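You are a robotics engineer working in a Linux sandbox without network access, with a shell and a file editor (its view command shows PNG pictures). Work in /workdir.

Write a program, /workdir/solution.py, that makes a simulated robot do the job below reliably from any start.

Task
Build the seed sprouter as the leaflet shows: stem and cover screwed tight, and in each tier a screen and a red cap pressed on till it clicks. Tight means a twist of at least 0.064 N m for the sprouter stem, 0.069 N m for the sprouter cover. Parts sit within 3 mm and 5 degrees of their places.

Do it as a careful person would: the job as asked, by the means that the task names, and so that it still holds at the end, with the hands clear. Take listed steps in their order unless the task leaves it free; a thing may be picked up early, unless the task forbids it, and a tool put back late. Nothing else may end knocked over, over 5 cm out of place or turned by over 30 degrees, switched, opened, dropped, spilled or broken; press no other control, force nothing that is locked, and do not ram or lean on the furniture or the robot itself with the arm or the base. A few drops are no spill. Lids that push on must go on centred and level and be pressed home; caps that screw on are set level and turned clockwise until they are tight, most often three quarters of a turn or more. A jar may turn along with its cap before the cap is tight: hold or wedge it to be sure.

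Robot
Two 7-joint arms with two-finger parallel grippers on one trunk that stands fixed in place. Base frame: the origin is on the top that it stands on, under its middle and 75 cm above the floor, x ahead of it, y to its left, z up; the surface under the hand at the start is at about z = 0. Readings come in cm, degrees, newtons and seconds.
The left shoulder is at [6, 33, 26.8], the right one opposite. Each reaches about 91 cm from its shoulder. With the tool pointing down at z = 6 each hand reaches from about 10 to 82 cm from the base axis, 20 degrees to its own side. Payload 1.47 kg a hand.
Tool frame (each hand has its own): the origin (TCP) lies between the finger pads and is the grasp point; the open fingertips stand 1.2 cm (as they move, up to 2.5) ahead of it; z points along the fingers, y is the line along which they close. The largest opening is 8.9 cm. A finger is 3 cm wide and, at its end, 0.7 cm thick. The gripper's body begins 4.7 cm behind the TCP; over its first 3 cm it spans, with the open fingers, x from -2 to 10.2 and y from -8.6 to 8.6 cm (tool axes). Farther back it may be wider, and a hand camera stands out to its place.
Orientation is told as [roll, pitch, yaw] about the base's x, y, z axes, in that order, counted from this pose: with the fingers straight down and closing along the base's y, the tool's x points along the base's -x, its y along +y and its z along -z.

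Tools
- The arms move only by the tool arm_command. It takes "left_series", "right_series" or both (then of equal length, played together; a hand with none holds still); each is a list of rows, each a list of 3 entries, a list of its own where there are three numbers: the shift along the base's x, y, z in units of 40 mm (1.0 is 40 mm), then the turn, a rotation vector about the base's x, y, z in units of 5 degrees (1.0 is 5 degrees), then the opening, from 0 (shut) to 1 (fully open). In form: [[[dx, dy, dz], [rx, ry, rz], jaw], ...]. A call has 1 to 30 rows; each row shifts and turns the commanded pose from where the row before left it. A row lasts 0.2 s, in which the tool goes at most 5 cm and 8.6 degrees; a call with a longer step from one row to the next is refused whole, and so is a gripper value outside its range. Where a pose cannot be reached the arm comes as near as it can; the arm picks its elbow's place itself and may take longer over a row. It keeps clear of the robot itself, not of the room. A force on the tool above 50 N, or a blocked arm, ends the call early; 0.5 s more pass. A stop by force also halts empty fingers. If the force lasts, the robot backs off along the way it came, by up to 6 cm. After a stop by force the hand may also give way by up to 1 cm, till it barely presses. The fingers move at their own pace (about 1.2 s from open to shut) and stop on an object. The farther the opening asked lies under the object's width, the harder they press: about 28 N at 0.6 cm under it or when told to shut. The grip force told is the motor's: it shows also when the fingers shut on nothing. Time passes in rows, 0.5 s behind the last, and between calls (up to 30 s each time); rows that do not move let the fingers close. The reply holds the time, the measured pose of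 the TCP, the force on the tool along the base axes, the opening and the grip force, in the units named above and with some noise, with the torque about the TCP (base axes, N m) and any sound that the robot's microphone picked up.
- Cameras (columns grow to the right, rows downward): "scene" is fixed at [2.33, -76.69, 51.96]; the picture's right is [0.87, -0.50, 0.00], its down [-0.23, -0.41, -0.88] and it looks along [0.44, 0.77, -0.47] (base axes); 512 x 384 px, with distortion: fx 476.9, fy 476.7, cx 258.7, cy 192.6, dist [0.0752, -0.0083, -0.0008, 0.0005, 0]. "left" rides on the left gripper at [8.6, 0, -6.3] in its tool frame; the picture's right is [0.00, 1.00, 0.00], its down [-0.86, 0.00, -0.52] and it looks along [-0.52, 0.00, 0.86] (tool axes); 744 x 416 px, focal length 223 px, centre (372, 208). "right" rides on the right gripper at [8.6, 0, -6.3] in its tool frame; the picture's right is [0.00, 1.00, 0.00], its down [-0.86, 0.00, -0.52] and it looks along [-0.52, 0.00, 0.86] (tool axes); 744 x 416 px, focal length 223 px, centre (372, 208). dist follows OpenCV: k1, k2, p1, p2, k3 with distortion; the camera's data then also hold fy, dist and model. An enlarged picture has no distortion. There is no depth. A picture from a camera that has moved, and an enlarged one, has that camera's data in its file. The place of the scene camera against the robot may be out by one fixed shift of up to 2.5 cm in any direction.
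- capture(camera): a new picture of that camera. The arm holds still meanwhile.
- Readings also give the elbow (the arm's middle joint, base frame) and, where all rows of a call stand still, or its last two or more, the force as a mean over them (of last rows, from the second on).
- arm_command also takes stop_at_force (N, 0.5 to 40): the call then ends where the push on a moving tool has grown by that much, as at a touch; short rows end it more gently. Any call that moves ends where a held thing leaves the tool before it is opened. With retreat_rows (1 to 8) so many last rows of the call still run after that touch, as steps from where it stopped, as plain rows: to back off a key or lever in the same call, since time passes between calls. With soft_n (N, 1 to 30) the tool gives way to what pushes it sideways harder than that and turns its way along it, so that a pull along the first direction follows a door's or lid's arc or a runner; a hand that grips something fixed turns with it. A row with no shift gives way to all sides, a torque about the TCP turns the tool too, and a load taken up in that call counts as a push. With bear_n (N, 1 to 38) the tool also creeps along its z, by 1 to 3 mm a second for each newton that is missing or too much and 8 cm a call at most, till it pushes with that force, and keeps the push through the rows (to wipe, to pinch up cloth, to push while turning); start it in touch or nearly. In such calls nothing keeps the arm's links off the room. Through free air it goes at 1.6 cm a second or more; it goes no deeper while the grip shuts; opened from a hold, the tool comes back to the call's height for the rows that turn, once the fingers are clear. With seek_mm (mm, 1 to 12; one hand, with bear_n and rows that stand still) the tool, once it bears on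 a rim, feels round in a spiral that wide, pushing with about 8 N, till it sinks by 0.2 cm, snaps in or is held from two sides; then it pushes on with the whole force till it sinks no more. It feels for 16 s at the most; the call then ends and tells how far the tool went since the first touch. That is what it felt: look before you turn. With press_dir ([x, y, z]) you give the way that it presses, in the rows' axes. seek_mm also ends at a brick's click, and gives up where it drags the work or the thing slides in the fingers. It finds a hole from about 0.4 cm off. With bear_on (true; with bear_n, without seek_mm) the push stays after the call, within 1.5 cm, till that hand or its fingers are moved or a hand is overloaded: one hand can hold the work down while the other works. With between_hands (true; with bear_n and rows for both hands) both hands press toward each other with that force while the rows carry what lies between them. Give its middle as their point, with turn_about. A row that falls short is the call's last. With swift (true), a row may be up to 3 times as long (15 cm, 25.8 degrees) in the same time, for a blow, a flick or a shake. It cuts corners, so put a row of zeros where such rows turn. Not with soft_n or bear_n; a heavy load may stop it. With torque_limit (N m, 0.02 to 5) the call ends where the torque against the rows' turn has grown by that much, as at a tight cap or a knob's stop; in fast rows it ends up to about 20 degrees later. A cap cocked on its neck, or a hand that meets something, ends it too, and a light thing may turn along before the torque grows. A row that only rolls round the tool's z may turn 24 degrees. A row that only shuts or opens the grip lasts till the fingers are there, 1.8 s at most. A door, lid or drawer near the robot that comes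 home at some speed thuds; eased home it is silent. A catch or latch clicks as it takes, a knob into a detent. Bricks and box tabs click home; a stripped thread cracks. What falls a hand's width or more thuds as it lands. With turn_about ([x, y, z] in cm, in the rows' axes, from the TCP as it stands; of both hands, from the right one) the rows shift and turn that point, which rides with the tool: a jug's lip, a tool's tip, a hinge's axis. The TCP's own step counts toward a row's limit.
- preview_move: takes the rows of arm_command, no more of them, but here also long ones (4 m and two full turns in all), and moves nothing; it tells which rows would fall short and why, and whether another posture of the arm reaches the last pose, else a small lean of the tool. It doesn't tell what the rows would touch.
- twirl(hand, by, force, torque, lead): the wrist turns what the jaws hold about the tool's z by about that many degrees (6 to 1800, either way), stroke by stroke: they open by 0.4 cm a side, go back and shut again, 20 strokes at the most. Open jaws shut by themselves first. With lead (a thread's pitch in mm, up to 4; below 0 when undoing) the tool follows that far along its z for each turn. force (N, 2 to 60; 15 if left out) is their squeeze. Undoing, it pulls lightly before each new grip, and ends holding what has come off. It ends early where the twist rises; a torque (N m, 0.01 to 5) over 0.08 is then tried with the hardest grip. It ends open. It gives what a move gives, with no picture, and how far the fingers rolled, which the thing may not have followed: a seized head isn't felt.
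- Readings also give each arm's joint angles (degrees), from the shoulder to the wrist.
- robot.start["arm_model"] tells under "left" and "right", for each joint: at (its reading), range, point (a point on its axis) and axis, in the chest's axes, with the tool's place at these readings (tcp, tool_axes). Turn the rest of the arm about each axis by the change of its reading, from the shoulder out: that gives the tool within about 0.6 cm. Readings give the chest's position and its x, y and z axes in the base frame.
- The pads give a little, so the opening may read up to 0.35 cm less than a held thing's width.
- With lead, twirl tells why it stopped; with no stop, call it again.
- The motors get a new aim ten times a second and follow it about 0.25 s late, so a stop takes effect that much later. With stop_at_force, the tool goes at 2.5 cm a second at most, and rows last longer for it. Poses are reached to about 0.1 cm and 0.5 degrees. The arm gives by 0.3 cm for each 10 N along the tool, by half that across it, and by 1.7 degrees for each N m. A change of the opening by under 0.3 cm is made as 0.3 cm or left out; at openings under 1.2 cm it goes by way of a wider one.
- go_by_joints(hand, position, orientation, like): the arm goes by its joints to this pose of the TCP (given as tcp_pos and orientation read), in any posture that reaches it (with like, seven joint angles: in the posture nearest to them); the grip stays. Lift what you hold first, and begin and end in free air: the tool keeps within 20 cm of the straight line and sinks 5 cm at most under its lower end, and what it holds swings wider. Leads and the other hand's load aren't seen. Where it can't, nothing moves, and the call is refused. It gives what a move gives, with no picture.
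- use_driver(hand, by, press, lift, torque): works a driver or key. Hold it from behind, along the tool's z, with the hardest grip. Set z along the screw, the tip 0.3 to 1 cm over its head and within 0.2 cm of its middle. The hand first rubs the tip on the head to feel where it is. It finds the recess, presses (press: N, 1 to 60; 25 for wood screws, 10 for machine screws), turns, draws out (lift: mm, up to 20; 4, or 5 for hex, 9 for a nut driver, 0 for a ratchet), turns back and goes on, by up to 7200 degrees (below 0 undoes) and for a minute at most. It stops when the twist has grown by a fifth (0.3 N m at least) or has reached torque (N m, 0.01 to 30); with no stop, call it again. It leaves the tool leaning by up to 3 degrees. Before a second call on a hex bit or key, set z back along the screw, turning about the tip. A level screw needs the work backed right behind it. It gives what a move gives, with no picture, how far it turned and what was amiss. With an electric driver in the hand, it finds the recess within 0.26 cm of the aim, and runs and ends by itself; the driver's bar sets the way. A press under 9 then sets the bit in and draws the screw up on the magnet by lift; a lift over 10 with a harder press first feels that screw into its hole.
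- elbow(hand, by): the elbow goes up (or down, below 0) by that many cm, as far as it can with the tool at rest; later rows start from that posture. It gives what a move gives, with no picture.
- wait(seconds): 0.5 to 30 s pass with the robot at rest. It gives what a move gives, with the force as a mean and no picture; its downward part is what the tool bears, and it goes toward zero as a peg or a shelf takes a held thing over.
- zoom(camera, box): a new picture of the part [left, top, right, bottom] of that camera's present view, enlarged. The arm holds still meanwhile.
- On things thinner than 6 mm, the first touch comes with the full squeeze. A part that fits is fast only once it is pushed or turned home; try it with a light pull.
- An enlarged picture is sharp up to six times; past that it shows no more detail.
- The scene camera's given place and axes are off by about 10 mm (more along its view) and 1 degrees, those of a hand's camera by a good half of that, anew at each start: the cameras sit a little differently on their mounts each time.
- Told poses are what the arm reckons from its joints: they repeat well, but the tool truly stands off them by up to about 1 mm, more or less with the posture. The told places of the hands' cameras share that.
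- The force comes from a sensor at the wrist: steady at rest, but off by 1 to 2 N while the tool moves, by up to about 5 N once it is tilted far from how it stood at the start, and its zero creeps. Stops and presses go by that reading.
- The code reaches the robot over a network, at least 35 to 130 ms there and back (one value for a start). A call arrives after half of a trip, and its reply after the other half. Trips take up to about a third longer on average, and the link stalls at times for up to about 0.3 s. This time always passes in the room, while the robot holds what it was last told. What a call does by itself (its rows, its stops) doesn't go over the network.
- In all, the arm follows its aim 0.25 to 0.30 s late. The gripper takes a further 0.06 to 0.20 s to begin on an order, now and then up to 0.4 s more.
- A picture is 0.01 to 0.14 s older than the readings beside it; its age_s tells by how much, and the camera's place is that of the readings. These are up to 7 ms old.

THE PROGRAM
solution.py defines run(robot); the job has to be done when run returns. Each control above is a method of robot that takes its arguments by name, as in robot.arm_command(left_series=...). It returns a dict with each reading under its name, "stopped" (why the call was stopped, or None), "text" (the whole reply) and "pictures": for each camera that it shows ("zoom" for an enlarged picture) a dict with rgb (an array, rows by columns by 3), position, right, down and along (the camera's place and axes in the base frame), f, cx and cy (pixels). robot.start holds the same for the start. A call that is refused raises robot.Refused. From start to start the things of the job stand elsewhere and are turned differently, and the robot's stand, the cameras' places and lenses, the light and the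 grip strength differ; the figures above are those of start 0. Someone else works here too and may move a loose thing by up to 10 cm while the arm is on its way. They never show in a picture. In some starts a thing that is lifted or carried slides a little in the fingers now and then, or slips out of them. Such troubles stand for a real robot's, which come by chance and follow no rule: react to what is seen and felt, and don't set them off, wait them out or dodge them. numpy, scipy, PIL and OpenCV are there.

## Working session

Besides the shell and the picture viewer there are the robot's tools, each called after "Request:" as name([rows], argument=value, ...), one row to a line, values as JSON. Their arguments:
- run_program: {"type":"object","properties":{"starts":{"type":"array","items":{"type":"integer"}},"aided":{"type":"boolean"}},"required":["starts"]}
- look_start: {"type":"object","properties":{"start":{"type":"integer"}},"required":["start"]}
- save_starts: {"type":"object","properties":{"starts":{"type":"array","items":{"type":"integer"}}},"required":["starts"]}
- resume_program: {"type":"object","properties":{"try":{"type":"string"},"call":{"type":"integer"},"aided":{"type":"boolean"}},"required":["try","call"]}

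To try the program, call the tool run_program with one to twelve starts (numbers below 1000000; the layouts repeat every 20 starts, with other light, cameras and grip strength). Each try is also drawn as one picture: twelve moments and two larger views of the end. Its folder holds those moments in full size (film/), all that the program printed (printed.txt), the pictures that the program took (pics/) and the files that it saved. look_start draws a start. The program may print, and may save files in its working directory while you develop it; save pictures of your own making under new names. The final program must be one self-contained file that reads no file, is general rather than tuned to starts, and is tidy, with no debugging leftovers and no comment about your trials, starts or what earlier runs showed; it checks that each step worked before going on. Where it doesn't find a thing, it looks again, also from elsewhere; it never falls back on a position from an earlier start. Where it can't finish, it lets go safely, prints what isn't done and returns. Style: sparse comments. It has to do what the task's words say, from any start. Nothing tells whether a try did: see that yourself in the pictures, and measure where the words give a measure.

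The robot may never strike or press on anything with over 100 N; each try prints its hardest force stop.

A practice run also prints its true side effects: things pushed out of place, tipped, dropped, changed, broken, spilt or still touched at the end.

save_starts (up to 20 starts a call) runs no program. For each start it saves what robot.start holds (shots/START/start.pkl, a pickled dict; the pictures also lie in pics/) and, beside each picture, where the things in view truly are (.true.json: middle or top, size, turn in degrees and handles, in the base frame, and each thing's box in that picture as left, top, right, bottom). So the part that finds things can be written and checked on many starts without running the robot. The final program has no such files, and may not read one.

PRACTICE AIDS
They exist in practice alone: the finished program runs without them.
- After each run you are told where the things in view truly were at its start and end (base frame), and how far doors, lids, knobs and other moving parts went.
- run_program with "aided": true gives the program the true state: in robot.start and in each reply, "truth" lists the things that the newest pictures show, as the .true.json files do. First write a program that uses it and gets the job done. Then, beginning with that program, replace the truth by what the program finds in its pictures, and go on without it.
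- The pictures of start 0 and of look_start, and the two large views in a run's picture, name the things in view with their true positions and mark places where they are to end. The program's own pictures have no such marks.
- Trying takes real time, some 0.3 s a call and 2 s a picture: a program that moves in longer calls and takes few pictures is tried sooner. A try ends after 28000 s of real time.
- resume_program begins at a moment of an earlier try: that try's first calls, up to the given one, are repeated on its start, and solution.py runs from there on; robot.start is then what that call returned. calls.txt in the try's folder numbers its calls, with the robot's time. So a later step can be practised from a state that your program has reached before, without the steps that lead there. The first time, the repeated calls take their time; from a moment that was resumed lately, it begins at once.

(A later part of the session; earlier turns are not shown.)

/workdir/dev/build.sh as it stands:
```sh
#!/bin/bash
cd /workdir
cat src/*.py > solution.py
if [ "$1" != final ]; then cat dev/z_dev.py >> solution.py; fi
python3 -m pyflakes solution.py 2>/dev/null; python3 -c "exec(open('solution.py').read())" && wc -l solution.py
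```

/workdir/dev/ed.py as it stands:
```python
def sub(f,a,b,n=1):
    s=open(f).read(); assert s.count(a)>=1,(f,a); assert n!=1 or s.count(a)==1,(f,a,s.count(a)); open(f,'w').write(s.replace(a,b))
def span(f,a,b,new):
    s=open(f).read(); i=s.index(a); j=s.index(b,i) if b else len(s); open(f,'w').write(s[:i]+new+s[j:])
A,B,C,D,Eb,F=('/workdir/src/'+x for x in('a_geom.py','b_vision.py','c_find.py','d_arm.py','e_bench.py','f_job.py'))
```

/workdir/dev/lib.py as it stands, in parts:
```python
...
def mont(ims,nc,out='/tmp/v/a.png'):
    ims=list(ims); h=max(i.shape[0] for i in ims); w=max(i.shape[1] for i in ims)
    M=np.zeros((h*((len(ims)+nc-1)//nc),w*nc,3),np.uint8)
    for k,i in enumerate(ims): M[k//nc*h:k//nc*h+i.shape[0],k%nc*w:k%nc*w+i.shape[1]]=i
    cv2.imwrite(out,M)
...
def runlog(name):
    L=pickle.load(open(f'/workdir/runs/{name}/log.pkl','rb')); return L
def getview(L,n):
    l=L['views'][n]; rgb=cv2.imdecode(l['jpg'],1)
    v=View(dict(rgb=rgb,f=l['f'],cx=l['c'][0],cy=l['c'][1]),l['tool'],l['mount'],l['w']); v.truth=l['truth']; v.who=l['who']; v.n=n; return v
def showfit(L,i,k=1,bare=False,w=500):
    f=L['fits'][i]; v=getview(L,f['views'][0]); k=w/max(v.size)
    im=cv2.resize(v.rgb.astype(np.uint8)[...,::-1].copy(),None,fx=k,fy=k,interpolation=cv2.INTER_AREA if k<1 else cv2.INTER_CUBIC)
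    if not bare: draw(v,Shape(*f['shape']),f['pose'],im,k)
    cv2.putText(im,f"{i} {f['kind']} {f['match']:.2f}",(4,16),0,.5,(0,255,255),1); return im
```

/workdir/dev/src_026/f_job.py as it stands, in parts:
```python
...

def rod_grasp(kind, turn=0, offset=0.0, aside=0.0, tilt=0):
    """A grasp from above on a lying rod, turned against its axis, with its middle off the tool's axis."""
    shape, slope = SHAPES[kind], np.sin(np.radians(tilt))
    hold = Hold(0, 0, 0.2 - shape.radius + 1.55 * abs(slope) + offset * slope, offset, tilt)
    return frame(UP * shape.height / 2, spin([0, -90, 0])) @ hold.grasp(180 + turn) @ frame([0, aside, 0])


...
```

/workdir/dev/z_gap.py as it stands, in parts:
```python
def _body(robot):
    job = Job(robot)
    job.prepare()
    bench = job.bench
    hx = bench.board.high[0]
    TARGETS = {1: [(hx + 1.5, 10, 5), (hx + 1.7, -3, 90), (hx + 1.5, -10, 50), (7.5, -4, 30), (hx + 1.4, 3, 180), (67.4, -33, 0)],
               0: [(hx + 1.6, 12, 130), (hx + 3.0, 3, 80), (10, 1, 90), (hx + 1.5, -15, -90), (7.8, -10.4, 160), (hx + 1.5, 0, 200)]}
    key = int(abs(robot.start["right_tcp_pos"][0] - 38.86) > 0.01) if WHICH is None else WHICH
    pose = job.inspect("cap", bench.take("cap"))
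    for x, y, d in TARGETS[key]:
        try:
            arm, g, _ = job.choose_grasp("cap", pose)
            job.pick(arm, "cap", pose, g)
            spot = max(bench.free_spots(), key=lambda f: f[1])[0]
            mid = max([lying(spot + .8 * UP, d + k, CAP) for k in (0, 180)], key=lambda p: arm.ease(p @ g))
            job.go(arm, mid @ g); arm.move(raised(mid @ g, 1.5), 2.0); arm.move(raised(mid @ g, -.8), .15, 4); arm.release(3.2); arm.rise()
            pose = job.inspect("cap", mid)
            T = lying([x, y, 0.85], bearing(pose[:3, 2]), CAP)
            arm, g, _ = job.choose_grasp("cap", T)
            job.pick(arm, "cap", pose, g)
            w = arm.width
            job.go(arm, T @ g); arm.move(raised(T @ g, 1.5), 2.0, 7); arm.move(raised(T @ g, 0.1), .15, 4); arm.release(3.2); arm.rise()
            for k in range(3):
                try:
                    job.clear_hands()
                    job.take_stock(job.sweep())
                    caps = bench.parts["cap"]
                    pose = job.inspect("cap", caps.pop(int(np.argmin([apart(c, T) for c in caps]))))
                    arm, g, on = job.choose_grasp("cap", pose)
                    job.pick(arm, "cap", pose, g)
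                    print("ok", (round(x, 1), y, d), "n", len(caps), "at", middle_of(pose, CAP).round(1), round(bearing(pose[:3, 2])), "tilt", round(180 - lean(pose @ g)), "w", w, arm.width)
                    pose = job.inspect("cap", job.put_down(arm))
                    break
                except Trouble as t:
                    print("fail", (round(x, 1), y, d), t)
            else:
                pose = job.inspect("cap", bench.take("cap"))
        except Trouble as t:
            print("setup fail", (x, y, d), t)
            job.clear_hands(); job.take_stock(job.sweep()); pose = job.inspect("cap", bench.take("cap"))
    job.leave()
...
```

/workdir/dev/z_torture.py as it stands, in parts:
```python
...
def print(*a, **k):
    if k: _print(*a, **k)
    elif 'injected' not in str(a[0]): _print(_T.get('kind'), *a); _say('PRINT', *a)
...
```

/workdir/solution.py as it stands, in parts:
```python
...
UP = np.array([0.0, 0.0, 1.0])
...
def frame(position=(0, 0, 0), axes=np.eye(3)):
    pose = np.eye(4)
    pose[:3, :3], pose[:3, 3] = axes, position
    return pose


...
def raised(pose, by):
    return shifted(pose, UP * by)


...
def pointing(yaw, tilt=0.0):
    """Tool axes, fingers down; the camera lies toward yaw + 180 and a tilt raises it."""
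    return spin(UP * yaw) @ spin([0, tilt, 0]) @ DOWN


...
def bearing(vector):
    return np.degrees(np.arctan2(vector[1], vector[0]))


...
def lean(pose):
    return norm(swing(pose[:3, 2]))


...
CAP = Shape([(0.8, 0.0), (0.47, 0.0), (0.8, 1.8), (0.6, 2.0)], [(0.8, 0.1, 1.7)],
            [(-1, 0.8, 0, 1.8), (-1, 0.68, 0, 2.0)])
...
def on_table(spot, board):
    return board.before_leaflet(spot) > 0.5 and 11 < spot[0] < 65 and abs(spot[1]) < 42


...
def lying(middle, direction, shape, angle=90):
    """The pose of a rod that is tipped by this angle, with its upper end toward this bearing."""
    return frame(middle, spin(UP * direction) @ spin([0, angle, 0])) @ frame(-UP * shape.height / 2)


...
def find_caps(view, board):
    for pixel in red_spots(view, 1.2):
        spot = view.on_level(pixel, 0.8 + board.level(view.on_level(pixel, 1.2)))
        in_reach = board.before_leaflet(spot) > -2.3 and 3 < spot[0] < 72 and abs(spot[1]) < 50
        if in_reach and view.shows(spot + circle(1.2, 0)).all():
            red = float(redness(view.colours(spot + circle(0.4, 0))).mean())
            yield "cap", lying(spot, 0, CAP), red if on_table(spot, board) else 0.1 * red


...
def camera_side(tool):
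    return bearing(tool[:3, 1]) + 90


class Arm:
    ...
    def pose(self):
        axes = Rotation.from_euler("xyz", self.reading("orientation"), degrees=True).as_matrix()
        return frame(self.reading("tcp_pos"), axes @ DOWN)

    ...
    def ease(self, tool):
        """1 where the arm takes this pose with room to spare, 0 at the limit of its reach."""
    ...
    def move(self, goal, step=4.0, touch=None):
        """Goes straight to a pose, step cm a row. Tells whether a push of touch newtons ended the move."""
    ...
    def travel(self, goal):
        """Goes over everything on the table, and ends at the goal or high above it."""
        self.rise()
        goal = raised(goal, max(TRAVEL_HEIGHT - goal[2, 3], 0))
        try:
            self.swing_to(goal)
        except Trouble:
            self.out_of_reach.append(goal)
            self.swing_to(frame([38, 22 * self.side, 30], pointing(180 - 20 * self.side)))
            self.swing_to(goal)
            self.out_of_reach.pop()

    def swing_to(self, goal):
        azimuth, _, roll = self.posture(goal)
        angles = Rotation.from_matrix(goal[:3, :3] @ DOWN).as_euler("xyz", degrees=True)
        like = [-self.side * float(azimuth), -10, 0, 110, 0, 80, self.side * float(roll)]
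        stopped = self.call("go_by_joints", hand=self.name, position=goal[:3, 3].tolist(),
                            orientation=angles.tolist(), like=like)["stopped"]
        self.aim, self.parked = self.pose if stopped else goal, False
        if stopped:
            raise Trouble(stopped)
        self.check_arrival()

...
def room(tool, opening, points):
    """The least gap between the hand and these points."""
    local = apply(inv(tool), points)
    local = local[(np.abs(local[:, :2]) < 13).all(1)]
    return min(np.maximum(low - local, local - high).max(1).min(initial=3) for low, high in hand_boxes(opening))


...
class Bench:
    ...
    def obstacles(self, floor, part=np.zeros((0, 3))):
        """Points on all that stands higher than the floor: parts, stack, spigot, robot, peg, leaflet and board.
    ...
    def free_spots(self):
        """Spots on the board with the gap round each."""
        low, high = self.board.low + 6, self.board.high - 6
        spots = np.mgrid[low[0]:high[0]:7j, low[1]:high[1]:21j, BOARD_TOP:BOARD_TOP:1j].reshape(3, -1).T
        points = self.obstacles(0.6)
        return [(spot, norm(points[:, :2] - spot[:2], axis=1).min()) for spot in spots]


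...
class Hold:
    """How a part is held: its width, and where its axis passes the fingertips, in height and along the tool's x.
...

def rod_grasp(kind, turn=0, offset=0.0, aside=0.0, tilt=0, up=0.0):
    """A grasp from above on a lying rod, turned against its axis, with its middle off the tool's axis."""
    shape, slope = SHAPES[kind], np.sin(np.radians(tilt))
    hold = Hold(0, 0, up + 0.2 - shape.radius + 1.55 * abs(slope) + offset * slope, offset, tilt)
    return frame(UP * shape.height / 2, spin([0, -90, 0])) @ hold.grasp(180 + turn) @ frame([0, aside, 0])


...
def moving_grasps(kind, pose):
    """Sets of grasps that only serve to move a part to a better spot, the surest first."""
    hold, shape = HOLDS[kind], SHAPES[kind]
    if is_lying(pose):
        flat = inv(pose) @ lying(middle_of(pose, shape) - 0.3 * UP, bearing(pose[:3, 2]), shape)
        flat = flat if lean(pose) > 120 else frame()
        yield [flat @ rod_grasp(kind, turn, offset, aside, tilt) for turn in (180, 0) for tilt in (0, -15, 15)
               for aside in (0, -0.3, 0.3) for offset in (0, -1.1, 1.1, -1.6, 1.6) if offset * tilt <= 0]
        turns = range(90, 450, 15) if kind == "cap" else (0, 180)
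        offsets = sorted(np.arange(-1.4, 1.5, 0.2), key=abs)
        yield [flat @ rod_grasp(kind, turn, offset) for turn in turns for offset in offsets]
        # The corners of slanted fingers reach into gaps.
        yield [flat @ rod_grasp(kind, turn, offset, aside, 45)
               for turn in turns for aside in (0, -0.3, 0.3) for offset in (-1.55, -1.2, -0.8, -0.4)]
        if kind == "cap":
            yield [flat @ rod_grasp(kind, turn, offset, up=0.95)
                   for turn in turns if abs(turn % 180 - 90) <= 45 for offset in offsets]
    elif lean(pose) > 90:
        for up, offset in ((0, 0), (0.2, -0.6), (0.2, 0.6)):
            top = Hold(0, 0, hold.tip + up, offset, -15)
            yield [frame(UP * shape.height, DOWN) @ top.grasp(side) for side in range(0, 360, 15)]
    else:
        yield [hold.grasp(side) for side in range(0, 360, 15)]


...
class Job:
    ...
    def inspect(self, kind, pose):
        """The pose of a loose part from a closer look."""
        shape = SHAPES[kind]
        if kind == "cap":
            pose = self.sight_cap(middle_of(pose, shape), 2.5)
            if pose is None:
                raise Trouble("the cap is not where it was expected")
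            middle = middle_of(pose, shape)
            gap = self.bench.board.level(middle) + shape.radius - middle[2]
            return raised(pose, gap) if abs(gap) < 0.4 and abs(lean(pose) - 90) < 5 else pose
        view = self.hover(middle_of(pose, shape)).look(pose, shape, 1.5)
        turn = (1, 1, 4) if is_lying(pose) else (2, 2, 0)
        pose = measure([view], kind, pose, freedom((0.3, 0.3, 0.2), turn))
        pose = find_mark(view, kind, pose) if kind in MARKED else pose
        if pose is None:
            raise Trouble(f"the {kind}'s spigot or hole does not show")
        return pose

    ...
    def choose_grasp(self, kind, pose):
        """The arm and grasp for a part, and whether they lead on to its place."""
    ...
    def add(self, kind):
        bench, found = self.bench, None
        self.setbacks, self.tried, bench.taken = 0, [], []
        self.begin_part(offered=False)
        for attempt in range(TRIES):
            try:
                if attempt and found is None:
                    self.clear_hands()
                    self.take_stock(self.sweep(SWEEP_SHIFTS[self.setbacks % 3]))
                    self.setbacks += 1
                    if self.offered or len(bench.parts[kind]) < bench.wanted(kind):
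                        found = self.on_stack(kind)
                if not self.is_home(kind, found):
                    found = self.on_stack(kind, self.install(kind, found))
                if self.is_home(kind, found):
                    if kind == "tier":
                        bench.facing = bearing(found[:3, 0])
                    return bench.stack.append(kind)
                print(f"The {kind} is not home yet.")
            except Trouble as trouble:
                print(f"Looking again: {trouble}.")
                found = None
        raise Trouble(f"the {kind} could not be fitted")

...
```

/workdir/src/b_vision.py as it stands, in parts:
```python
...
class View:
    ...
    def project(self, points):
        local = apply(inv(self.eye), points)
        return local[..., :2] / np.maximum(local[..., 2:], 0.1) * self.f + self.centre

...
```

Request:
run_program(starts=[1], aided=true)

```text
start 1: the program ran to its end; ended at 432 s after 191 calls; force stops 0; side effects: sp siphon2 is still touched; picture: runs/046_start1/film.png
truly, at the start (base frame, cm): sprouter tier middle [49.6, 11.3, 2.4], turned 109.0 degrees; seed screen middle [49.9, -15.4, 2.0], turned -172.0 degrees; sprouter tier middle [54.5, 26.4, 2.4], turned -99.0 degrees; seed screen middle [47.5, -28.5, 2.0], turned -90.0 degrees; sprouter tier middle [28.0, 29.9, 2.4], turned 124.0 degrees; seed screen middle [33.2, -18.5, 2.0], turned -135.0 degrees; sprouter stem middle [49.5, 0.0, 6.0], turned -90.0 degrees; siphon cap middle [22.2, -23.7, 0.8], turned 96.0 degrees; siphon cap middle [20.9, -2.8, 0.8], turned -172.0 degrees; siphon cap middle [57.7, -28.8, 0.8], turned 44.0 degrees; sprouter cover middle [32.5, 15.5, 2.5], turned -90.0 degrees; sprouter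 leaflet middle [67.5, -4.0, 13.3], turned -90.0 degrees; sprouter work board middle [40.0, 0.0, 1.1], turned -90.0 degrees; sprouter base middle [35.0, 0.0, 3.0], turned -90.0 degrees; orange t-shirt middle [73.6, 29.3, 3.2], its own corners (two of the hem, then the upper outer ends) [[75.0, 21.1, 0.2], [73.2, 27.9, 0.2], [83.9, 33.9, 0.1], [66.1, 23.6, 0.1]], the middle of its top edge [76.1, 37.0, 0.6], 19% lying open
truly, at the end (base frame, cm): sprouter tier middle [49.6, 11.3, 2.4], turned 109.0 degrees; seed screen middle [49.9, -15.4, 2.0], turned -172.0 degrees; sprouter tier middle [54.5, 26.4, 2.4], turned -99.0 degrees; seed screen middle [47.5, -28.5, 2.0], turned -90.0 degrees; sprouter tier middle [28.0, 29.9, 2.4], turned 124.0 degrees; seed screen middle [33.2, -18.5, 2.0], turned -135.0 degrees; sprouter stem middle [49.5, 0.0, 6.0], turned -90.0 degrees; siphon cap middle [30.5, -32.0, 20.7], turned -79.0 degrees; siphon cap middle [57.7, -28.8, 0.8], turned 44.0 degrees; sprouter cover middle [32.5, 15.5, 2.5], turned -90.0 degrees; sprouter base middle [35.0, 0.0, 3.0], turned -90.0 degrees; sprouter work board middle [40.0, 0.0, 1.1], turned -90.0 degrees
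setup fail (np.float64(56.425), 10, 5) no way to grasp the cap was found
setup fail (np.float64(56.625), -3, 90) the fingers did not close on the cap
setup fail (np.float64(56.425), -10, 50) the fingers did not close on the cap
setup fail (7.5, -4, 30) go_by_joints was refused: it found no way there; nothing moved
     ^^^^^^^^^^^^^^^^^^^^^^^^^^^^^^^^^^^^^^^
  File "solution.py", line 1584, in _dcall
    r = _call(self, control, **k)
  File "solution.py", line 697, in call
    raise Trouble(f"{control} was refused: {refusal}")
<run_path>.Trouble: go_by_joints was refused: it found no way there; nothing moved

calls 191 pics 51 cpu 62 t 430.9
```

```bash
cd /workdir && awk '$1>=38' runs/046_start1/dev.txt | cut -c1-200 | grep -v "find_parts\|take_stock" | sed -n '1,200p' | grep -n "" | sed -n '20,75p'
```

```text
20:  58  128.3   r arm_c 4  [ 35.82 -32.75  22.98] [ -0.2  21.9 -90.1] F [ 0.3 -0.2 -0.3] w 8.88
21:  59  128.3   -> locate_cap v [19, 20] lean 90 dir -173.6 err [ 0.05 -0.01  0.01] true [30.9, -32.0, 1.7] yaw 95.0 tilt 90
22:  59  128.3 == clear_hands
23:  60  135.4   r go_by 0  [ 24.95 -55.02  34.97] [ 0.1  0.1 90. ] F [ 0.3 -0.3  0.2] w 8.88 q [-49. -36.   0. 129.  -0.  87.  41.]
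24:  61  137.7   l go_by 0  [36.  25.2 31.8] [ -0.1  14.1 -90. ] F [-0.3 -0.1  0.3] w 8.88 q [ 30. -29.  -4. 129. -14.  87. 118.]
25:  63  139.2   l go_by 0  [35.92  3.13 31.82] [  0.   14.  -89.9] F [-0.1  0.1  0.3] w 8.88 q [ 44.  -2.   6. 104.  -9.  90. 141.]
26:  65  142.3   l go_by 0  [24.97 55.07 34.97] [  0.   -0.1 -90. ] F [ 0.2 -0.1  0. ] w 8.88 q [-48. -36.  -1. 129.  -0.  87.  41.]
27:  66  144.6   r go_by 0  [ 35.97 -25.19  31.82] [-0.2 14.  89.8] F [ 0.3 -0.6  0.4] w 8.88 q [ 22. -29.   2. 129. -12.  86. 116.]
28:  68  146.9   r go_by 0  [36.07 -3.34 31.79] [-0.2 14.  89.7] F [ 0.2 -0.4  0.5] w 8.88 q [ 43.  -2.   6. 104.  -9.  89. 141.]
29:  70  159.5   r go_by 0  [ 27.24 -15.17  23.05] [   0.1    0.  -150.2] F [ 0.1 -0.4  0. ] w 8.88 q [  5. -46.  29. 150.  21.  73. -10.]
30:  72  161.1   r arm_c 4  [ 32.23 -23.85  23.03] [   0.     0.  -150.2] F [ 0.2 -0.6  0.2] w 8.88
31:  73  161.1   -> locate_cap v [25, 26] lean 90 dir 96.9 err [-0.06  0.01 -0.19] true [22.2, -23.7, 0.8] yaw 96.0 tilt 90
32:  73  161.1 == pick right cap
33:  74  164.6   r go_by 0  [ 21.76 -23.12  23.04] [  0.1 -15.1 -83. ] F [ 0.  -0.4  0.7] w 8.88 q [ 55. -54.  -6. 156. -16.  88. -43.]
34:  75  166.5   r arm_c 1  [ 21.77 -23.11  23.03] [  0.1 -15.1 -83.1] F [-0.1 -0.3  0.5] w 2.71
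35:  76  174.2   r arm_c 10 {'stop_at_force': 7} [ 21.75 -23.06   5.99] [  0.1 -15.1 -83.1] F [ 0.  -0.5  0.6] w 2.71
36:  77  174.2 FIT 1 pick cap v [27] m 0.74 d [ 0.04 -0.03 -0.07] turn 0.4 err [-0.01 -0.02 -0.07] true [22.2, -23.7, 0.8] yaw 96.0 tilt 90
37:  78  175.4   r arm_c 2  [ 21.86 -23.12   5.88] [  0.1 -15.1 -83.6] F [-0.1 -0.6  0.5] w 2.71
38:  79  178.3   r arm_c 11 {'stop_at_force': 7} [ 21.78 -23.12   2.94] [  0.1 -15.1 -83.6] F [ 0.2 -0.5  0.4] w 2.71
39:  80  179.7   r arm_c 1  [ 21.78 -23.12   2.93] [  0.1 -15.1 -83.6] F [-0.2 -0.5  0.2] w 1.58
40:  81  181.4   r arm_c 5  [ 21.78 -23.06   5.94] [  0.1 -15.1 -83.6] F [ 0.1 -0.5  0.4] w 1.58
41:  82  183.8   r arm_c 8  [ 21.76 -23.11  23.05] [  0.1 -15.1 -83.6] F [ 0.1 -0.6  0.4] w 1.58
42:  83  188.2   r go_by 0  [43.23 31.54 22.94] [  0.  -14.9  90.1] F [ 0.1 -0.4 -0.5] w 1.58 q [ 62.  56. -12.  37.  19.  76. 143.]
43:  84  191.0   r arm_c 10  [43.19 31.5   5.44] [  0.1 -14.9  90.2] F [ 0.  -0.2 -0.2] w 1.58
44:  85  194.8   r arm_c 17 {'stop_at_force': 4} [43.18 31.54  3.79] [  0.  -14.9  90.2] F [ 0.  -0.3  0.3] w 1.58 >> TOUCH15
45:  86  196.0   r arm_c 1  [43.18 31.54  3.78] [  0.  -14.9  90.2] F [ 0.2 -0.4 -0.6] w 3.17
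46:  87  198.5   r arm_c 9  [43.21 31.55 23.01] [  0.  -14.9  90.2] F [ 0.1 -0.3 -0.3] w 3.17
47:  88  202.0   r go_by 0  [ 24.94 -54.99  35.01] [ 0.  -0.2 90.1] F [ 0.4 -0.5  0. ] w 3.17 q [-48. -36.  -1. 129.  -0.  88.  41.]
48:  89  204.3   l go_by 0  [42.14 37.37 23.  ] [  0.1  22.  179.9] F [ 0.1  0.2 -0.4] w 8.88 q [-40. -42.  30. 155.  36.  46. -35.]
49:  91  205.9   l arm_c 4  [42.16 27.33 22.99] [   0.   22. -180.] F [ 0.   0.2 -0.3] w 8.88
50:  92  205.9   -> locate_cap v [28, 29] lean 90 dir -90.0 err [-0.04 -0.06  0.14] true [43.2, 32.2, 1.7] yaw 3.0 tilt 89
51:  92  205.9 == pick left cap
52:  93  212.3   l go_by 0  [42.18 32.2  23.01] [ 0.1  0.  -0.1] F [-0.1 -0.1  0. ] w 8.88 q [  29.  -23.  -25.  137.  -11.   64. -170.]
53:  94  213.9   l arm_c 1  [42.17 32.2  23.02] [ 0.1  0.  -0.1] F [ 0.1 -0.2 -0.1] w 2.71
54:  95  221.7   l arm_c 9 {'stop_at_force': 7} [42.17 32.11  7.58] [ 0.1  0.  -0.1] F [ 0.4  0.1 -0.4] w 2.71
55:  96  221.7 FIT 2 pick cap v [30] m 0.67 d [-0.07  0.07  0.07] turn 1.1 err [-0.09  0.02  0.07] true [43.2, 32.2, 1.7] yaw 3.0 tilt 89
56:  97  223.0   l arm_c 2  [42.1  32.16  7.66] [0.1 0.  0.9] F [-0.1  0.  -0.1] w 2.71
57:  98  226.1   l arm_c 12 {'stop_at_force': 7} [42.16 32.14  4.71] [ 0.1 -0.1  0.9] F [ 0.2  0.1 -0.4] w 2.71
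58:  99  227.5   l arm_c 1  [42.79 32.2   5.19] [ 0.1 -0.7  1. ] F [-0.3  2.1 16.3] w 0.63
59: 100  229.9   l arm_c 1  [43.25 32.35  5.49] [ 0.2 -1.2  1.2] F [ 0.1  0.1 -0.1] w 2.67
60: 100  229.9 TROUBLE pick the fingers did not close on the cap
61: 100  229.9 == clear_hands
62: 101  232.4   l arm_c 9  [42.13 32.13 23.12] [0.  0.1 1.1] F [ 0.   0.2 -0.2] w 2.67
63: 102  234.1   l arm_c 1  [42.13 32.13 23.1 ] [0.  0.2 1.1] F [-0.1  0.1 -0.4] w 8.88
64: 103  240.3   l go_by 0  [36.08 25.12 31.8 ] [ -0.1  14.  -90. ] F [-0.4  0.2 -0.1] w 8.88 q [ 29. -29.  -4. 129. -14.  86. 118.]
65: 105  241.8   l go_by 0  [35.91  3.03 31.76] [  0.1  14.3 -90. ] F [-0.4 -0.4  0.1] w 8.88 q [ 45.  -2.   6. 103.  -9.  90. 141.]
66: 107  243.8   r arm_c 1  [ 24.98 -54.98  34.98] [ 0.1 -0.2 90.1] F [ 0.1 -0.3  0. ] w 8.88
67: 108  246.6   l go_by 0  [25.   54.97 35.05] [  0.   -0.1 -90. ] F [ 0.   0.2 -0.5] w 8.88 q [-48. -36.  -1. 129.  -0.  88.  41.]
68: 109  249.0   r go_by 0  [ 35.98 -25.11  31.76] [ 0.1 14.1 90.3] F [ 0.1 -0.4  0.2] w 8.88 q [ 30. -29.  -4. 129. -15.  86. 118.]
69: 111  251.3   r go_by 0  [36.03 -3.31 31.87] [-0.1 14.  90. ] F [ 0.2 -0.5  0.3] w 8.88 q [ 40.  -2.  10. 104.  -9.  89. 140.]
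70: 113  265.3   r go_by 0  [ 25.97 -32.61  23.06] [  0.1  22.  -90. ] F [ 0.2 -0.4 -0.5] w 8.88 q [ -37.  -55.   10.  158.   27.   90. -125.]
71: 115  266.9   r arm_c 4  [ 35.95 -32.58  22.94] [  0.   22.  -90.1] F [-0.1 -0.2 -0.6] w 8.88
72: 116  266.9   -> locate_cap v [35, 36] lean 90 dir -175.0 err [ 0.05 -0.02 -0.02] true [30.9, -32.0, 1.7] yaw 95.0 tilt 90
73: 116  266.9 == pick right cap
74: 117  271.0   r go_by 0  [ 32.52 -31.84  23.02] [  -0.1    0.2 -174.9] F [-0.1 -0.5 -0.1] w 8.88 q [-38. -51.  32. 151.  25.  77. -28.]
75: 118  272.6   r arm_c 1  [ 32.53 -31.84  23.01] [  -0.1    0.2 -174.9] F [ 0.1 -0.3 -0.2] w 2.64
```

```bash
cd /workdir && grep -v "^ *File\|^    [a-z^]" runs/046_start1/dev.txt | tail -42 | cut -c1-200
```

```text
    ~~~~~~~~~~~~~^^^^^^^^^^^^^^^^^^^^^^^^^^^^^^^^^^^^^^^^^^^^^^^^^^^^^^^^^^^^^^^^^
              ~~~~~~~~~^^^^^^^^^^^^^^^^^^^^^^^^^^^^^^^^^^^^^^^^^^^^^^^^^^^^^^^^^^^^^^^
                        orientation=angles.tolist(), like=like)["stopped"]
                        ^^^^^^^^^^^^^^^^^^^^^^^^^^^^^^^^^^^^^^^
<run_path>.Trouble: go_by_joints was refused: it found no way there; nothing moved

During handling of the above exception, another exception occurred:

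Traceback (most recent call last):
Refused: it found no way there; nothing moved

During handling of the above exception, another exception occurred:

Traceback (most recent call last):
<run_path>.Trouble: go_by_joints was refused: it found no way there; nothing moved

During handling of the above exception, another exception occurred:

Traceback (most recent call last):
Refused: it found no way there; nothing moved

During handling of the above exception, another exception occurred:

Traceback (most recent call last):
<run_path>.Trouble: go_by_joints was refused: it found no way there; nothing moved
```

```bash
cd /workdir && grep -E "^ *[0-9]+ +[0-9.]+ " runs/046_start1/dev.txt | awk '$1>=128' | cut -c1-190 | grep -v "find_parts\|take_stock" | awk '($1>=131 && $1<=140) || $1>=176'
```

```text
 131  304.1   r go_by 0  [ 25.91 -32.7   23.  ] [  0.   22.  -89.9] F [ 0.  -0.3 -0.3] w 3.17 q [ -37.  -55.   10.  158.   27.   90. -126.]
 132  305.7   r arm_c 1  [ 25.91 -32.7   23.01] [ -0.1  22.1 -89.9] F [ 0.1 -0.3 -0.3] w 8.88
 134  307.3   r arm_c 4  [ 35.95 -32.71  22.96] [ -0.2  22.  -89.9] F [-0.1 -0.2 -0.3] w 8.88
 135  307.3   -> locate_cap v [38, 39] lean 90 dir -129.5 err [ 0.03  0.02 -0.1 ] true [30.9, -32.1, 1.7] yaw 141.0 tilt 90
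 135  307.3 == pick right cap
 136  312.7   r go_by 0  [ 30.01 -31.63  22.99] [  0.1   0.  -24.5] F [ 0.  -0.6  0.1] w 8.88 q [  31.  -53.  -22.  155.  -18.   77. -134.]
 137  314.6   r arm_c 1  [ 30.01 -31.63  22.97] [  0.1   0.  -24.4] F [ 0.3 -0.4  0.2] w 2.81
 138  321.6   r arm_c 9 {'stop_at_force': 7} [ 30.01 -31.66   7.6 ] [  0.1   0.  -24.4] F [ 0.3 -0.7  0.1] w 2.81
 139  321.6 FIT 4 pick cap v [40] m 0.72 d [-0.14  0.05  0.08] turn 0.2 err [-0.11  0.06  0.08] true [30.9, -32.1, 1.7] yaw 141.0 tilt 90
 140  322.8   r arm_c 2  [ 29.93 -31.62   7.61] [  0.1  -0.1 -24.4] F [ 0.2 -0.6  0. ] w 2.81
 177  407.4   r arm_c 4  [ 35.93 -32.73  23.01] [  0.   22.1 -90.1] F [-0.1 -0.3 -0.5] w 8.88
 178  407.4   -> locate_cap v [48, 49] lean 90 dir -150.1 err [ 0.02 -0.05 -0.11] true [30.9, -32.0, 1.7] yaw -60.0 tilt 90
 178  407.4 == pick right cap
 179  412.6   r go_by 0  [ 32.45 -31.76  23.01] [-0.1 45.1 -0.2] F [ 0.6 -0.2  0.5] w 8.88 q [ -75.   68.  104.  117.  -28.  121. -124.]
 180  414.2   r arm_c 1  [ 32.38 -31.75  23.02] [ 0.  45.  -0.2] F [ 0.5 -0.4  0.4] w 3.14
 181  421.5   r arm_c 10 {'stop_at_force': 7} [ 32.36 -31.74   6.96] [ 0.  45.1 -0.1] F [ 0.7 -0.6  0.7] w 3.14
 182  421.5 FIT 6 pick cap v [50] m 0.69 d [-0.11  0.04 -0.  ] turn 0.2 err [-0.09 -0.01 -0.  ] true [30.9, -32.0, 1.7] yaw -60.0 tilt 90
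 183  422.7   r arm_c 2  [ 32.33 -31.73   6.97] [ 0.  45.   0.3] F [ 0.9 -0.4  0.7] w 3.14
 184  425.6   r arm_c 11 {'stop_at_force': 7} [ 32.3  -31.71   4.  ] [ 0.  45.   0.3] F [ 0.6 -0.7  0.7] w 3.14
 185  427.0   r arm_c 1  [ 32.33 -31.72   4.05] [ 0.  45.1  0.3] F [ 1.4 -0.9  2.1] w 1.55
 186  428.7   r arm_c 5  [ 32.26 -31.69   7.03] [ 0.1 45.   0.3] F [ 0.7 -0.5  0.5] w 1.55
 187  430.9   r arm_c 8  [ 32.28 -31.68  23.09] [ 0.  45.   0.3] F [ 0.6 -0.4  0.5] w 1.55
 188  430.9 REFUSED go_by_joints go_by_joints was refused: it found no way there; nothing moved
 189  430.9 REFUSED go_by_joints go_by_joints was refused: it found no way there; nothing moved
 189  430.9 == clear_hands
 189  430.9 == put_down right
 190  430.9 REFUSED go_by_joints go_by_joints was refused: it found no way there; nothing moved
 191  430.9 REFUSED go_by_joints go_by_joints was refused: it found no way there; nothing moved
 191  430.9 TROUBLE put_down go_by_joints was refused: it found no way there; nothing moved
 191  430.9 EXC Traceback (most recent call last):
```

```bash
cd /workdir && cat > /tmp/e2.py <<'E'
exec(open('dev/ed.py').read())
sub(F,'''for offset in (-1.55, -1.2, -0.8, -0.4)]
        if kind == "cap":
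            yield [flat @ rod_grasp(kind, turn, offset, up=0.95)
                   for turn in turns if abs(turn % 180 - 90) <= 45 for offset in offsets]
''','''for offset in (-1.55, -1.2, -0.8, -1.9)]
''')
sub(F,'''def rod_grasp(kind, turn=0, offset=0.0, aside=0.0, tilt=0, up=0.0):''','''def rod_grasp(kind, turn=0, offset=0.0, aside=0.0, tilt=0):''')
sub(F,"Hold(0, 0, up + 0.2 - shape.radius","Hold(0, 0, 0.2 - shape.radius")
sub(D,'''            self.out_of_reach.append(goal)
            self.swing_to(frame([38''','''            self.out_of_reach.append(goal)
            self.straighten()
            self.swing_to(frame([38''')
sub(D,'''    def swing_to(self, goal):
''','''    def straighten(self):
        """Lifts the hand and points it down, as far as the arm can."""
        upright = frame(self.aim[:3, 3], pointing(camera_side(self.aim) + 180))
        self.move(raised(upright, max(30 - upright[2, 3], 0)), 2.0, 20)
        self.aim = self.pose

    def swing_to(self, goal):
''')
sub('dev/z_gap.py','''            mid = max([lying(spot + .8 * UP, d + k, CAP) for k in (0, 180)], key=lambda p: arm.ease(p @ g))
''','''            T = lying([x, y, 0.85], d, CAP)
            arm2, g2, _ = job.choose_grasp("cap", T)
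            pts = bench.obstacles(.9)
            mid = max([lying(s + .8 * UP, k, CAP) for k in range(0, 360, 30) for s, gap in bench.free_spots() if gap > 6],
                      key=lambda p: min(arm.ease(p @ g), arm2.ease(p @ g2), .6) if min(arm.ease(p @ g), arm2.ease(p @ g2)) < .3 else min(room(p @ g, 3, pts), room(p @ g2, 3, pts)) + .3)
''')
sub('dev/z_gap.py','''            T = lying([x, y, 0.85], bearing(pose[:3, 2]), CAP)
            arm, g, _ = job.choose_grasp("cap", T)
''','''            arm, g = arm2, g2
''')
sub('dev/z_gap.py','''(hx + 1.5, 10, 5), (hx + 1.7, -3, 90), (hx + 1.5, -10, 50)''','''(hx + 1.5, -7, 5), (hx + 1.7, -5, 90), (hx + 1.5, -7, 50)''')
sub('dev/z_gap.py','''(hx + 1.4, 3, 180)''','''(hx + 1.4, -7, 180)''')
sub('dev/z_gap.py','''"setup fail", (x, y, d)''','''"setup fail", (int(x), y, d)''')
sub('dev/z_gap.py','''(round(x, 1), y, d)''','''(int(x), y, d)''',2)
E
python3 /tmp/e2.py; dev/build.sh && cat dev/z_gap.py >> solution.py && echo "WHICH = 1" >> solution.py && python3 -c "exec(open('solution.py').read())"; python3 /tmp/t3.py | sed -n '7p;21p'
```

```text
1671 solution.py
cap 55.85 5 90 left    tilt 45 side -0 ease 1.00 room 0.28 corners [56.1  5.   0.2] [58.29  5.    2.39] 0.5s
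cap 24.1 5 90 left    tilt 0 side 180 ease 0.93 room 0.75 corners [24.25  5.    0.2 ] [21.15  5.    0.2 ] 0.4s
```

Request:
run_program(starts=[1], aided=true)

```text
start 1: the program ran to its end; ended at 886 s after 370 calls; force stops 0; side effects: none; picture: runs/047_start1/film.png
truly, at the start (base frame, cm): sprouter tier middle [49.6, 11.3, 2.4], turned 109.0 degrees; seed screen middle [49.9, -15.4, 2.0], turned -172.0 degrees; sprouter tier middle [54.5, 26.4, 2.4], turned -99.0 degrees; seed screen middle [47.5, -28.5, 2.0], turned -90.0 degrees; sprouter tier middle [28.0, 29.9, 2.4], turned 124.0 degrees; seed screen middle [33.2, -18.5, 2.0], turned -135.0 degrees; sprouter stem middle [49.5, 0.0, 6.0], turned -90.0 degrees; siphon cap middle [22.2, -23.7, 0.8], turned 96.0 degrees; siphon cap middle [20.9, -2.8, 0.8], turned -172.0 degrees; siphon cap middle [57.7, -28.8, 0.8], turned 44.0 degrees; sprouter cover middle [32.5, 15.5, 2.5], turned -90.0 degrees; sprouter leaflet middle [67.5, -4.0, 13.3], turned -90.0 degrees; sprouter work board middle [40.0, 0.0, 1.1], turned -90.0 degrees; sprouter base middle [35.0, 0.0, 3.0], turned -90.0 degrees; orange t-shirt middle [73.6, 29.3, 3.2], its own corners (two of the hem, then the upper outer ends) [[75.0, 21.1, 0.2], [73.2, 27.9, 0.2], [83.9, 33.9, 0.1], [66.1, 23.6, 0.1]], the middle of its top edge [76.1, 37.0, 0.6], 19% lying open
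truly, at the end (base frame, cm): sprouter tier middle [49.6, 11.3, 2.4], turned 109.0 degrees; seed screen middle [49.9, -15.4, 2.0], turned -172.0 degrees; sprouter tier middle [54.5, 26.4, 2.4], turned -99.0 degrees; seed screen middle [47.5, -28.5, 2.0], turned -90.0 degrees; sprouter tier middle [28.0, 29.9, 2.4], turned 124.0 degrees; seed screen middle [33.2, -18.5, 2.0], turned -135.0 degrees; sprouter stem middle [49.5, 0.0, 6.0], turned -90.0 degrees; siphon cap middle [45.8, -6.3, 1.7], turned 180.0 degrees; siphon cap middle [33.8, -32.0, 1.7], turned -119.0 degrees; siphon cap middle [57.7, -28.8, 0.8], turned 44.0 degrees; sprouter cover middle [32.5, 15.5, 2.5], turned -90.0 degrees
ok (56, -7, 5) n 3 at [56.4 -6.7  0.8] 5 tilt 45 w 1.58 1.55
ok (56, -5, 90) n 3 at [56.7 -5.1  0.8] 89 tilt 45 w 2.05 2.24
setup fail (56, -7, 50) the cap is not where it was expected
setup fail (7, -4, 30) stopped in row 10 (right hand): the held thing left the tool; the commanded pose is now the measured one
ok (56, -7, 180) n 3 at [56.3 -7.2  0.8] -180 tilt 45 w 1.55 1.55
ok (67, -33, 0) n 3 at [ 67.3 -32.9   0.8] 2 tilt 15 w 1.55 1.55
calls 370 pics 88 cpu 101 t 885.9
```

```bash
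cd /workdir && grep -E "find_parts" runs/047_start1/dev.txt | sed 's/.*cap/cap/' | cut -c1-150; grep -n "TROUBLE\|left the tool\|locate_cap None" runs/047_start1/dev.txt | cut -c1-200; N=$(grep -n "locate_cap None" runs/047_start1/dev.txt | head -1 | cut -d: -f1); sed -n "$((N-24)),$((N))p" runs/047_start1/dev.txt | cut -c1-180;  N=$(grep -n "left the tool" runs/047_start1/dev.txt | head -1 | cut -d: -f1); sed -n "$((N-8)),$((N))p" runs/047_start1/dev.txt | cut -c1-180
```

```text
cap': [[22.1, -23.8], [57.6, -28.9], [20.9, -2.9], [69.1, 30.8]], 'cover': [[32.4, 15.6]]})
cap': [[22.2, -23.8], [57.6, -28.8], [56.4, -6.7], [69.0, 30.9]], 'cover': [[32.4, 15.6]]})
cap': [[22.2, -23.8], [57.6, -28.9], [56.5, -5.0], [69.1, 30.9]], 'cover': [[32.3, 15.5]]})
cap': [[57.6, -28.8], [22.2, -23.8], [33.8, -32.0], [69.1, 30.9]], 'cover': [[32.4, 15.6]]})
cap': [[57.6, -28.9], [44.5, 24.1], [33.8, -32.1], [69.0, 30.7]], 'cover': [[32.4, 15.6]]})
cap': [[56.4, -7.2], [57.6, -28.8], [33.8, -32.0], [69.1, 30.9]], 'cover': [[32.3, 15.5]]})
cap': [[57.6, -28.9], [33.8, -32.0], [67.2, -32.8], [69.0, 30.8]], 'cover': [[32.4, 15.6]]})
cap': [[45.7, -6.2], [57.6, -28.9], [33.8, -32.0], [69.0, 30.7]], 'cover': [[32.4, 15.6]]})
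171: 178  425.8 TROUBLE pick the cap is not where it was expected
197: 205  490.1   r arm_c 10  [43.2  21.96  5.51] [  0.  -14.9  89.8] F [ 0.2 -0.4  0.5] w 0.0 >> stopped in row 10 (right hand): the held thing left the tool; the commanded pose is now the measured o
 197  471.9   r arm_c 10 {'stop_at_force': 7} [ 21.69 -23.11   5.98] [  0.1 -15.1 -82.7] F [ 0.  -0.5  0.4] w 2.67
 198  471.9 FIT 7 pick cap v [51] m 0.75 d [-0.   -0.04 -0.07] turn 1.0 err [-0.04 -0.02 -0.07] true [22.2, -23.7, 0.8] yaw 96.0 tilt 90
 199  473.1   r arm_c 2  [ 21.82 -23.12   5.97] [  0.2 -15.  -83.5] F [-0.1 -0.4  0.4] w 2.67
 200  476.2   r arm_c 12 {'stop_at_force': 7} [ 21.75 -23.05   2.97] [  0.2 -15.1 -83.4] F [-0.1 -0.7  0.5] w 2.67
 201  477.6   r arm_c 1  [ 21.74 -23.05   2.96] [  0.2 -15.1 -83.4] F [-0.1 -0.4  0.7] w 1.58
 202  479.3   r arm_c 5  [ 21.72 -23.06   5.93] [  0.2 -15.  -83.4] F [ 0.1 -0.7  0.3] w 1.58
 203  483.2   r arm_c 8  [ 21.76 -23.09  23.05] [  0.1 -15.  -83.4] F [ 0.1 -0.8  0.5] w 1.58
 204  487.7   r go_by 0  [43.24 21.93 23.03] [  0.  -14.8  90.3] F [-0.1 -0.5 -0.4] w 1.58 q [ 56.  30.  -4.  80.  13.  59. 137.]
 205  490.1   r arm_c 10  [43.2  21.96  5.51] [  0.  -14.9  89.8] F [ 0.2 -0.4  0.5] w 0.0 >> stopped in row 10 (right hand): the held thing left the tool; the commanded pose is nosed: invalid option -- '2'
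Usage: sed [OPTION]... {script-only-if-no-other-script} [input-file]...

  -n, --quiet, --silent
                 suppress automatic printing of pattern space
      --debug
                 annotate program execution
  -e script, --expression=script
                 add the script to the commands to be executed
  -f script-file, --file=script-file
                 add the contents of script-file to the commands to be executed
  --follow-symlinks
                 follow symlinks when processing in place
  -i[SUFFIX], --in-place[=SUFFIX]
                 edit files in place (makes backup if SUFFIX supplied)
  -l N, --line-length=N
                 specify the desired line-wrap length for the 'l' command
  --posix
                 disable all GNU extensions.
  -E, -r, --regexp-extended
                 use extended regular expressions in the script
                 (for portability use POSIX -E).
  -s, --separate
                 consider files as separate rather than as a single,
                 continuous long stream.
      --sandbox
                 operate in sandbox mode (disable e/r/w commands).
  -u, --unbuffered
                 load minimal amounts of data from the input files and flush
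                 the output buffers more often
  -z, --null-data
                 separate lines by NUL characters
      --help     display this help and exit
      --version  output version information and exit

If no -e, --expression, -f, or --file option is given, then the first
non-option argument is taken as the sed script to interpret.  All
remaining arguments are names of input files; if no input files are
specified, then the standard input is read.

GNU sed home page: <https://www.gnu.org/software/sed/>.
General help using GNU software: <https://www.gnu.org/gethelp/>.
```

```bash
cd /workdir && sed -n "152,171p" runs/047_start1/dev.txt | cut -c1-180; cat > /tmp/t4.py <<'E'
exec(open('dev/lib.py').read())
L=runlog('047_start1')
i=[k for k,f in enumerate(L['fits']) if f['match']<.36]; print(i)
ims=[showfit(L,k,w=400) for k in i[:2]]
v=getview(L,0); p=v.project(np.array([69.,30.9,.8])).astype(int); im=v.rgb.astype(np.uint8)[...,::-1]
ims.append(cv2.resize(im[max(p[1]-100,0):p[1]+100,max(p[0]-100,0):p[0]+100],None,fx=2,fy=2))
mont(ims,3)
E
python3 /tmp/t4.py
```

```text
 161  381.7   r arm_c 12 {'stop_at_force': 7} [55.41 -5.33  3.12] [   0.1   45.1 -166.4] F [-0.8  0.2 -0.2] w 2.71
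 162  382.9   r arm_c 1  [55.4  -5.34  3.12] [   0.1   45.1 -166.4] F [-0.9  0.1 -0.1] w 2.24
 163  384.6   r arm_c 5  [55.46 -5.36  6.14] [   0.1   45.1 -166.5] F [-0.8 -0.1 -0.4] w 2.24
 163  384.6 == put_down right
 164  386.9   r arm_c 8  [55.39 -5.36 23.05] [   0.    45.1 -166.5] F [-1.   0.  -0.2] w 2.24
 165  392.1   r go_by 0  [ 33.51 -33.16  22.98] [  -0.2   45.  -105.2] F [-0.2  0.  -0.8] w 2.24 q [ -36.  -33.    1.  154.   42.   82. -125.]
 166  400.0   r arm_c 10 {'stop_at_force': 7} [ 33.46 -33.19   5.41] [  -0.2   44.9 -105.3] F [-0.1  0.  -0.9] w 2.24
 167  403.0   r arm_c 17 {'stop_at_force': 4} [ 33.51 -33.25   4.05] [  -0.2   44.9 -105.3] F [-0.6 -0.6  0. ] w 2.24 >> TOUCH12
 168  404.3   r arm_c 1  [ 33.52 -33.24   4.05] [  -0.2   44.9 -105.2] F [-0.4 -0.1 -0.8] w 3.4
 169  406.8   r arm_c 9  [ 33.49 -33.21  23.08] [  -0.1   44.9 -105.2] F [-0.5 -0.2 -0.9] w 3.4
 170  408.1   r go_by 0  [ 28.9  -32.62  22.99] [ -0.2  21.9 -90.1] F [ 0.1 -0.4 -0.6] w 3.4 q [ -42.  -49.   17.  154.   31.   87. -127.]
 171  409.8   r arm_c 1  [ 28.88 -32.61  22.97] [ -0.1  21.9 -90.1] F [ 0.  -0.1 -0.5] w 8.84
 173  411.4   r arm_c 4  [ 38.96 -32.64  22.96] [ -0.1  21.9 -90.1] F [-0.2 -0.3 -0.2] w 8.84
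 174  411.4   -> locate_cap v [42, 43] lean 90 dir 150.7 err [ 0.15 -0.03 -0.5 ] true [33.8, -32.0, 1.7] yaw -119.0 tilt 90
 174  411.4 == pick right cap
 175  416.3   r go_by 0  [ 35.35 -32.8   22.99] [  0.   -0.2 150.7] F [ 0.1 -0.6  0.2] w 8.84 q [-26. -39.  23. 148.  15.  70.  16.]
 176  418.2   r arm_c 1  [ 35.36 -32.8   22.99] [  0.   -0.2 150.7] F [ 0.3 -0.5  0.3] w 2.67
 177  425.8   r arm_c 10 {'stop_at_force': 7} [ 35.32 -32.8    6.11] [  0.1  -0.2 150.7] F [-0.1 -0.7  0.1] w 2.67
 178  425.8 FIT 6 pick cap v [44] m 0.24 d [-0.21 -0.03  0.05] turn 0.6 err [-0.05 -0.06 -0.45] true [33.8, -32.0, 1.7] yaw -119.0 tilt 90
 178  425.8 TROUBLE pick the cap is not where it was expected
[6]
```

View /tmp/v/a.png

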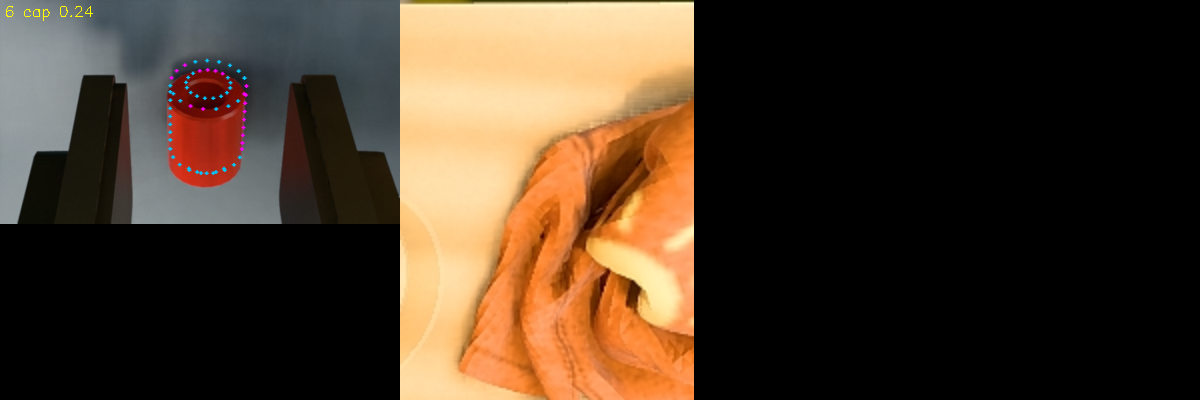

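```bash
cd /workdir && cat > /tmp/e3.py <<'E'
exec(open('dev/ed.py').read())
sub(F,"if abs(gap) < 0.4 and abs(lean(pose) - 90) < 5 else pose","if gap > -0.5 and abs(lean(pose) - 90) < 5 else pose")
sub(C,"red if on_table(spot, board) else 0.1 * red","red if on_table(spot, board) else 0.1 * (red - 0.3)")
sub(F,"if self.offered or len(bench.parts[kind])","if self.offered or self.setbacks > 2 or len(bench.parts[kind])")
sub('dev/z_gap.py','''0: [(hx + 1.6, 12, 130), (hx + 3.0, 3, 80), (10, 1, 90), (hx + 1.5, -15, -90), (7.8, -10.4, 160), (hx + 1.5, 0, 200)]''','''0: [(hx + 1.6, -5, 130), (hx + 3.0, -3, 80), (10, 1, 90), (hx + 1.1, -5, -90), (7.8, -10.4, 160), (hx + 1.6, -5, 50), (7, -4, 30)]''')
E
python3 /tmp/e3.py; dev/build.sh && cat dev/z_gap.py >> solution.py && echo "WHICH = 0" >> solution.py && python3 -c "exec(open('solution.py').read())"
```

```text
1671 solution.py
```

Request:
run_program(starts=[0], aided=true)

```text
start 0: the program ran to its end; ended at 894 s after 386 calls; force stops 0; side effects: none; picture: runs/048_start0/film.png
truly, at the start (base frame, cm): sprouter tier middle [47.5, 15.5, 2.4], turned -90.0 degrees; seed screen middle [42.0, -14.3, 2.0], turned -178.0 degrees; sprouter tier middle [51.2, 33.5, 2.4], turned 82.0 degrees; seed screen middle [48.5, -29.8, 2.0], turned -18.0 degrees; sprouter tier middle [27.8, 29.9, 2.4], turned -98.0 degrees; seed screen middle [21.5, -18.8, 1.6], turned 94.0 degrees; sprouter stem middle [49.5, 0.0, 6.0], turned -90.0 degrees; siphon cap middle [22.4, -30.2, 0.8], turned -172.0 degrees; siphon cap middle [23.9, -10.0, 0.8], turned 88.0 degrees; siphon cap middle [50.3, -7.7, 1.7], turned -175.0 degrees; sprouter cover middle [32.5, 15.5, 2.5], turned -90.0 degrees; sprouter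 base middle [35.0, 0.0, 3.0], turned -90.0 degrees; sprouter work board middle [40.0, 0.0, 1.1], turned -90.0 degrees; orange t-shirt middle [73.6, 29.3, 3.2], its own corners (two of the hem, then the upper outer ends) [[75.0, 21.1, 0.2], [73.2, 27.9, 0.2], [83.9, 33.9, 0.1], [66.1, 23.6, 0.1]], the middle of its top edge [76.1, 37.0, 0.6], 19% lying open; sprouter leaflet middle [68.9, -4.2, 13.3], turned -93.0 degrees
truly, at the end (base frame, cm): sprouter tier middle [47.5, 15.5, 2.4], turned -90.0 degrees; seed screen middle [42.0, -14.3, 2.0], turned -178.0 degrees; sprouter tier middle [51.2, 33.5, 2.4], turned 82.0 degrees; seed screen middle [48.5, -29.8, 2.0], turned -18.0 degrees; sprouter tier middle [27.8, 29.9, 2.4], turned -97.0 degrees; seed screen middle [21.5, -18.8, 1.6], turned 94.0 degrees; sprouter stem middle [49.5, 0.0, 6.0], turned -90.0 degrees; siphon cap middle [22.4, -30.2, 0.8], turned -172.0 degrees; siphon cap middle [30.9, -32.3, 1.7], turned 69.0 degrees; siphon cap middle [36.8, -26.0, 1.7], turned 21.0 degrees; sprouter cover middle [32.5, 15.5, 2.5], turned -90.0 degrees
setup fail (56, -5, 130) no way to grasp the cap was found
ok (58, -3, 80) n 2 at [58.1 -3.   0.8] 83 tilt 0 w 2.29 2.29
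setup fail (10, 1, 90) stopped in row 7 (left hand): the held thing left the tool; the commanded pose is now the measured one
setup fail (56, -5, -90) the right hand met something on its way
ok (7, -10.4, 160) n 2 at [  7.9 -10.2   0.8] 175 tilt 45 w 1.48 1.51
setup fail (56, -5, 50) no way to grasp the cap was found
ok (7, -4, 30) n 2 at [ 6.8 -4.   0.8] 9 tilt 45 w 1.67 1.64
calls 386 pics 92 cpu 107 t 893.7
```

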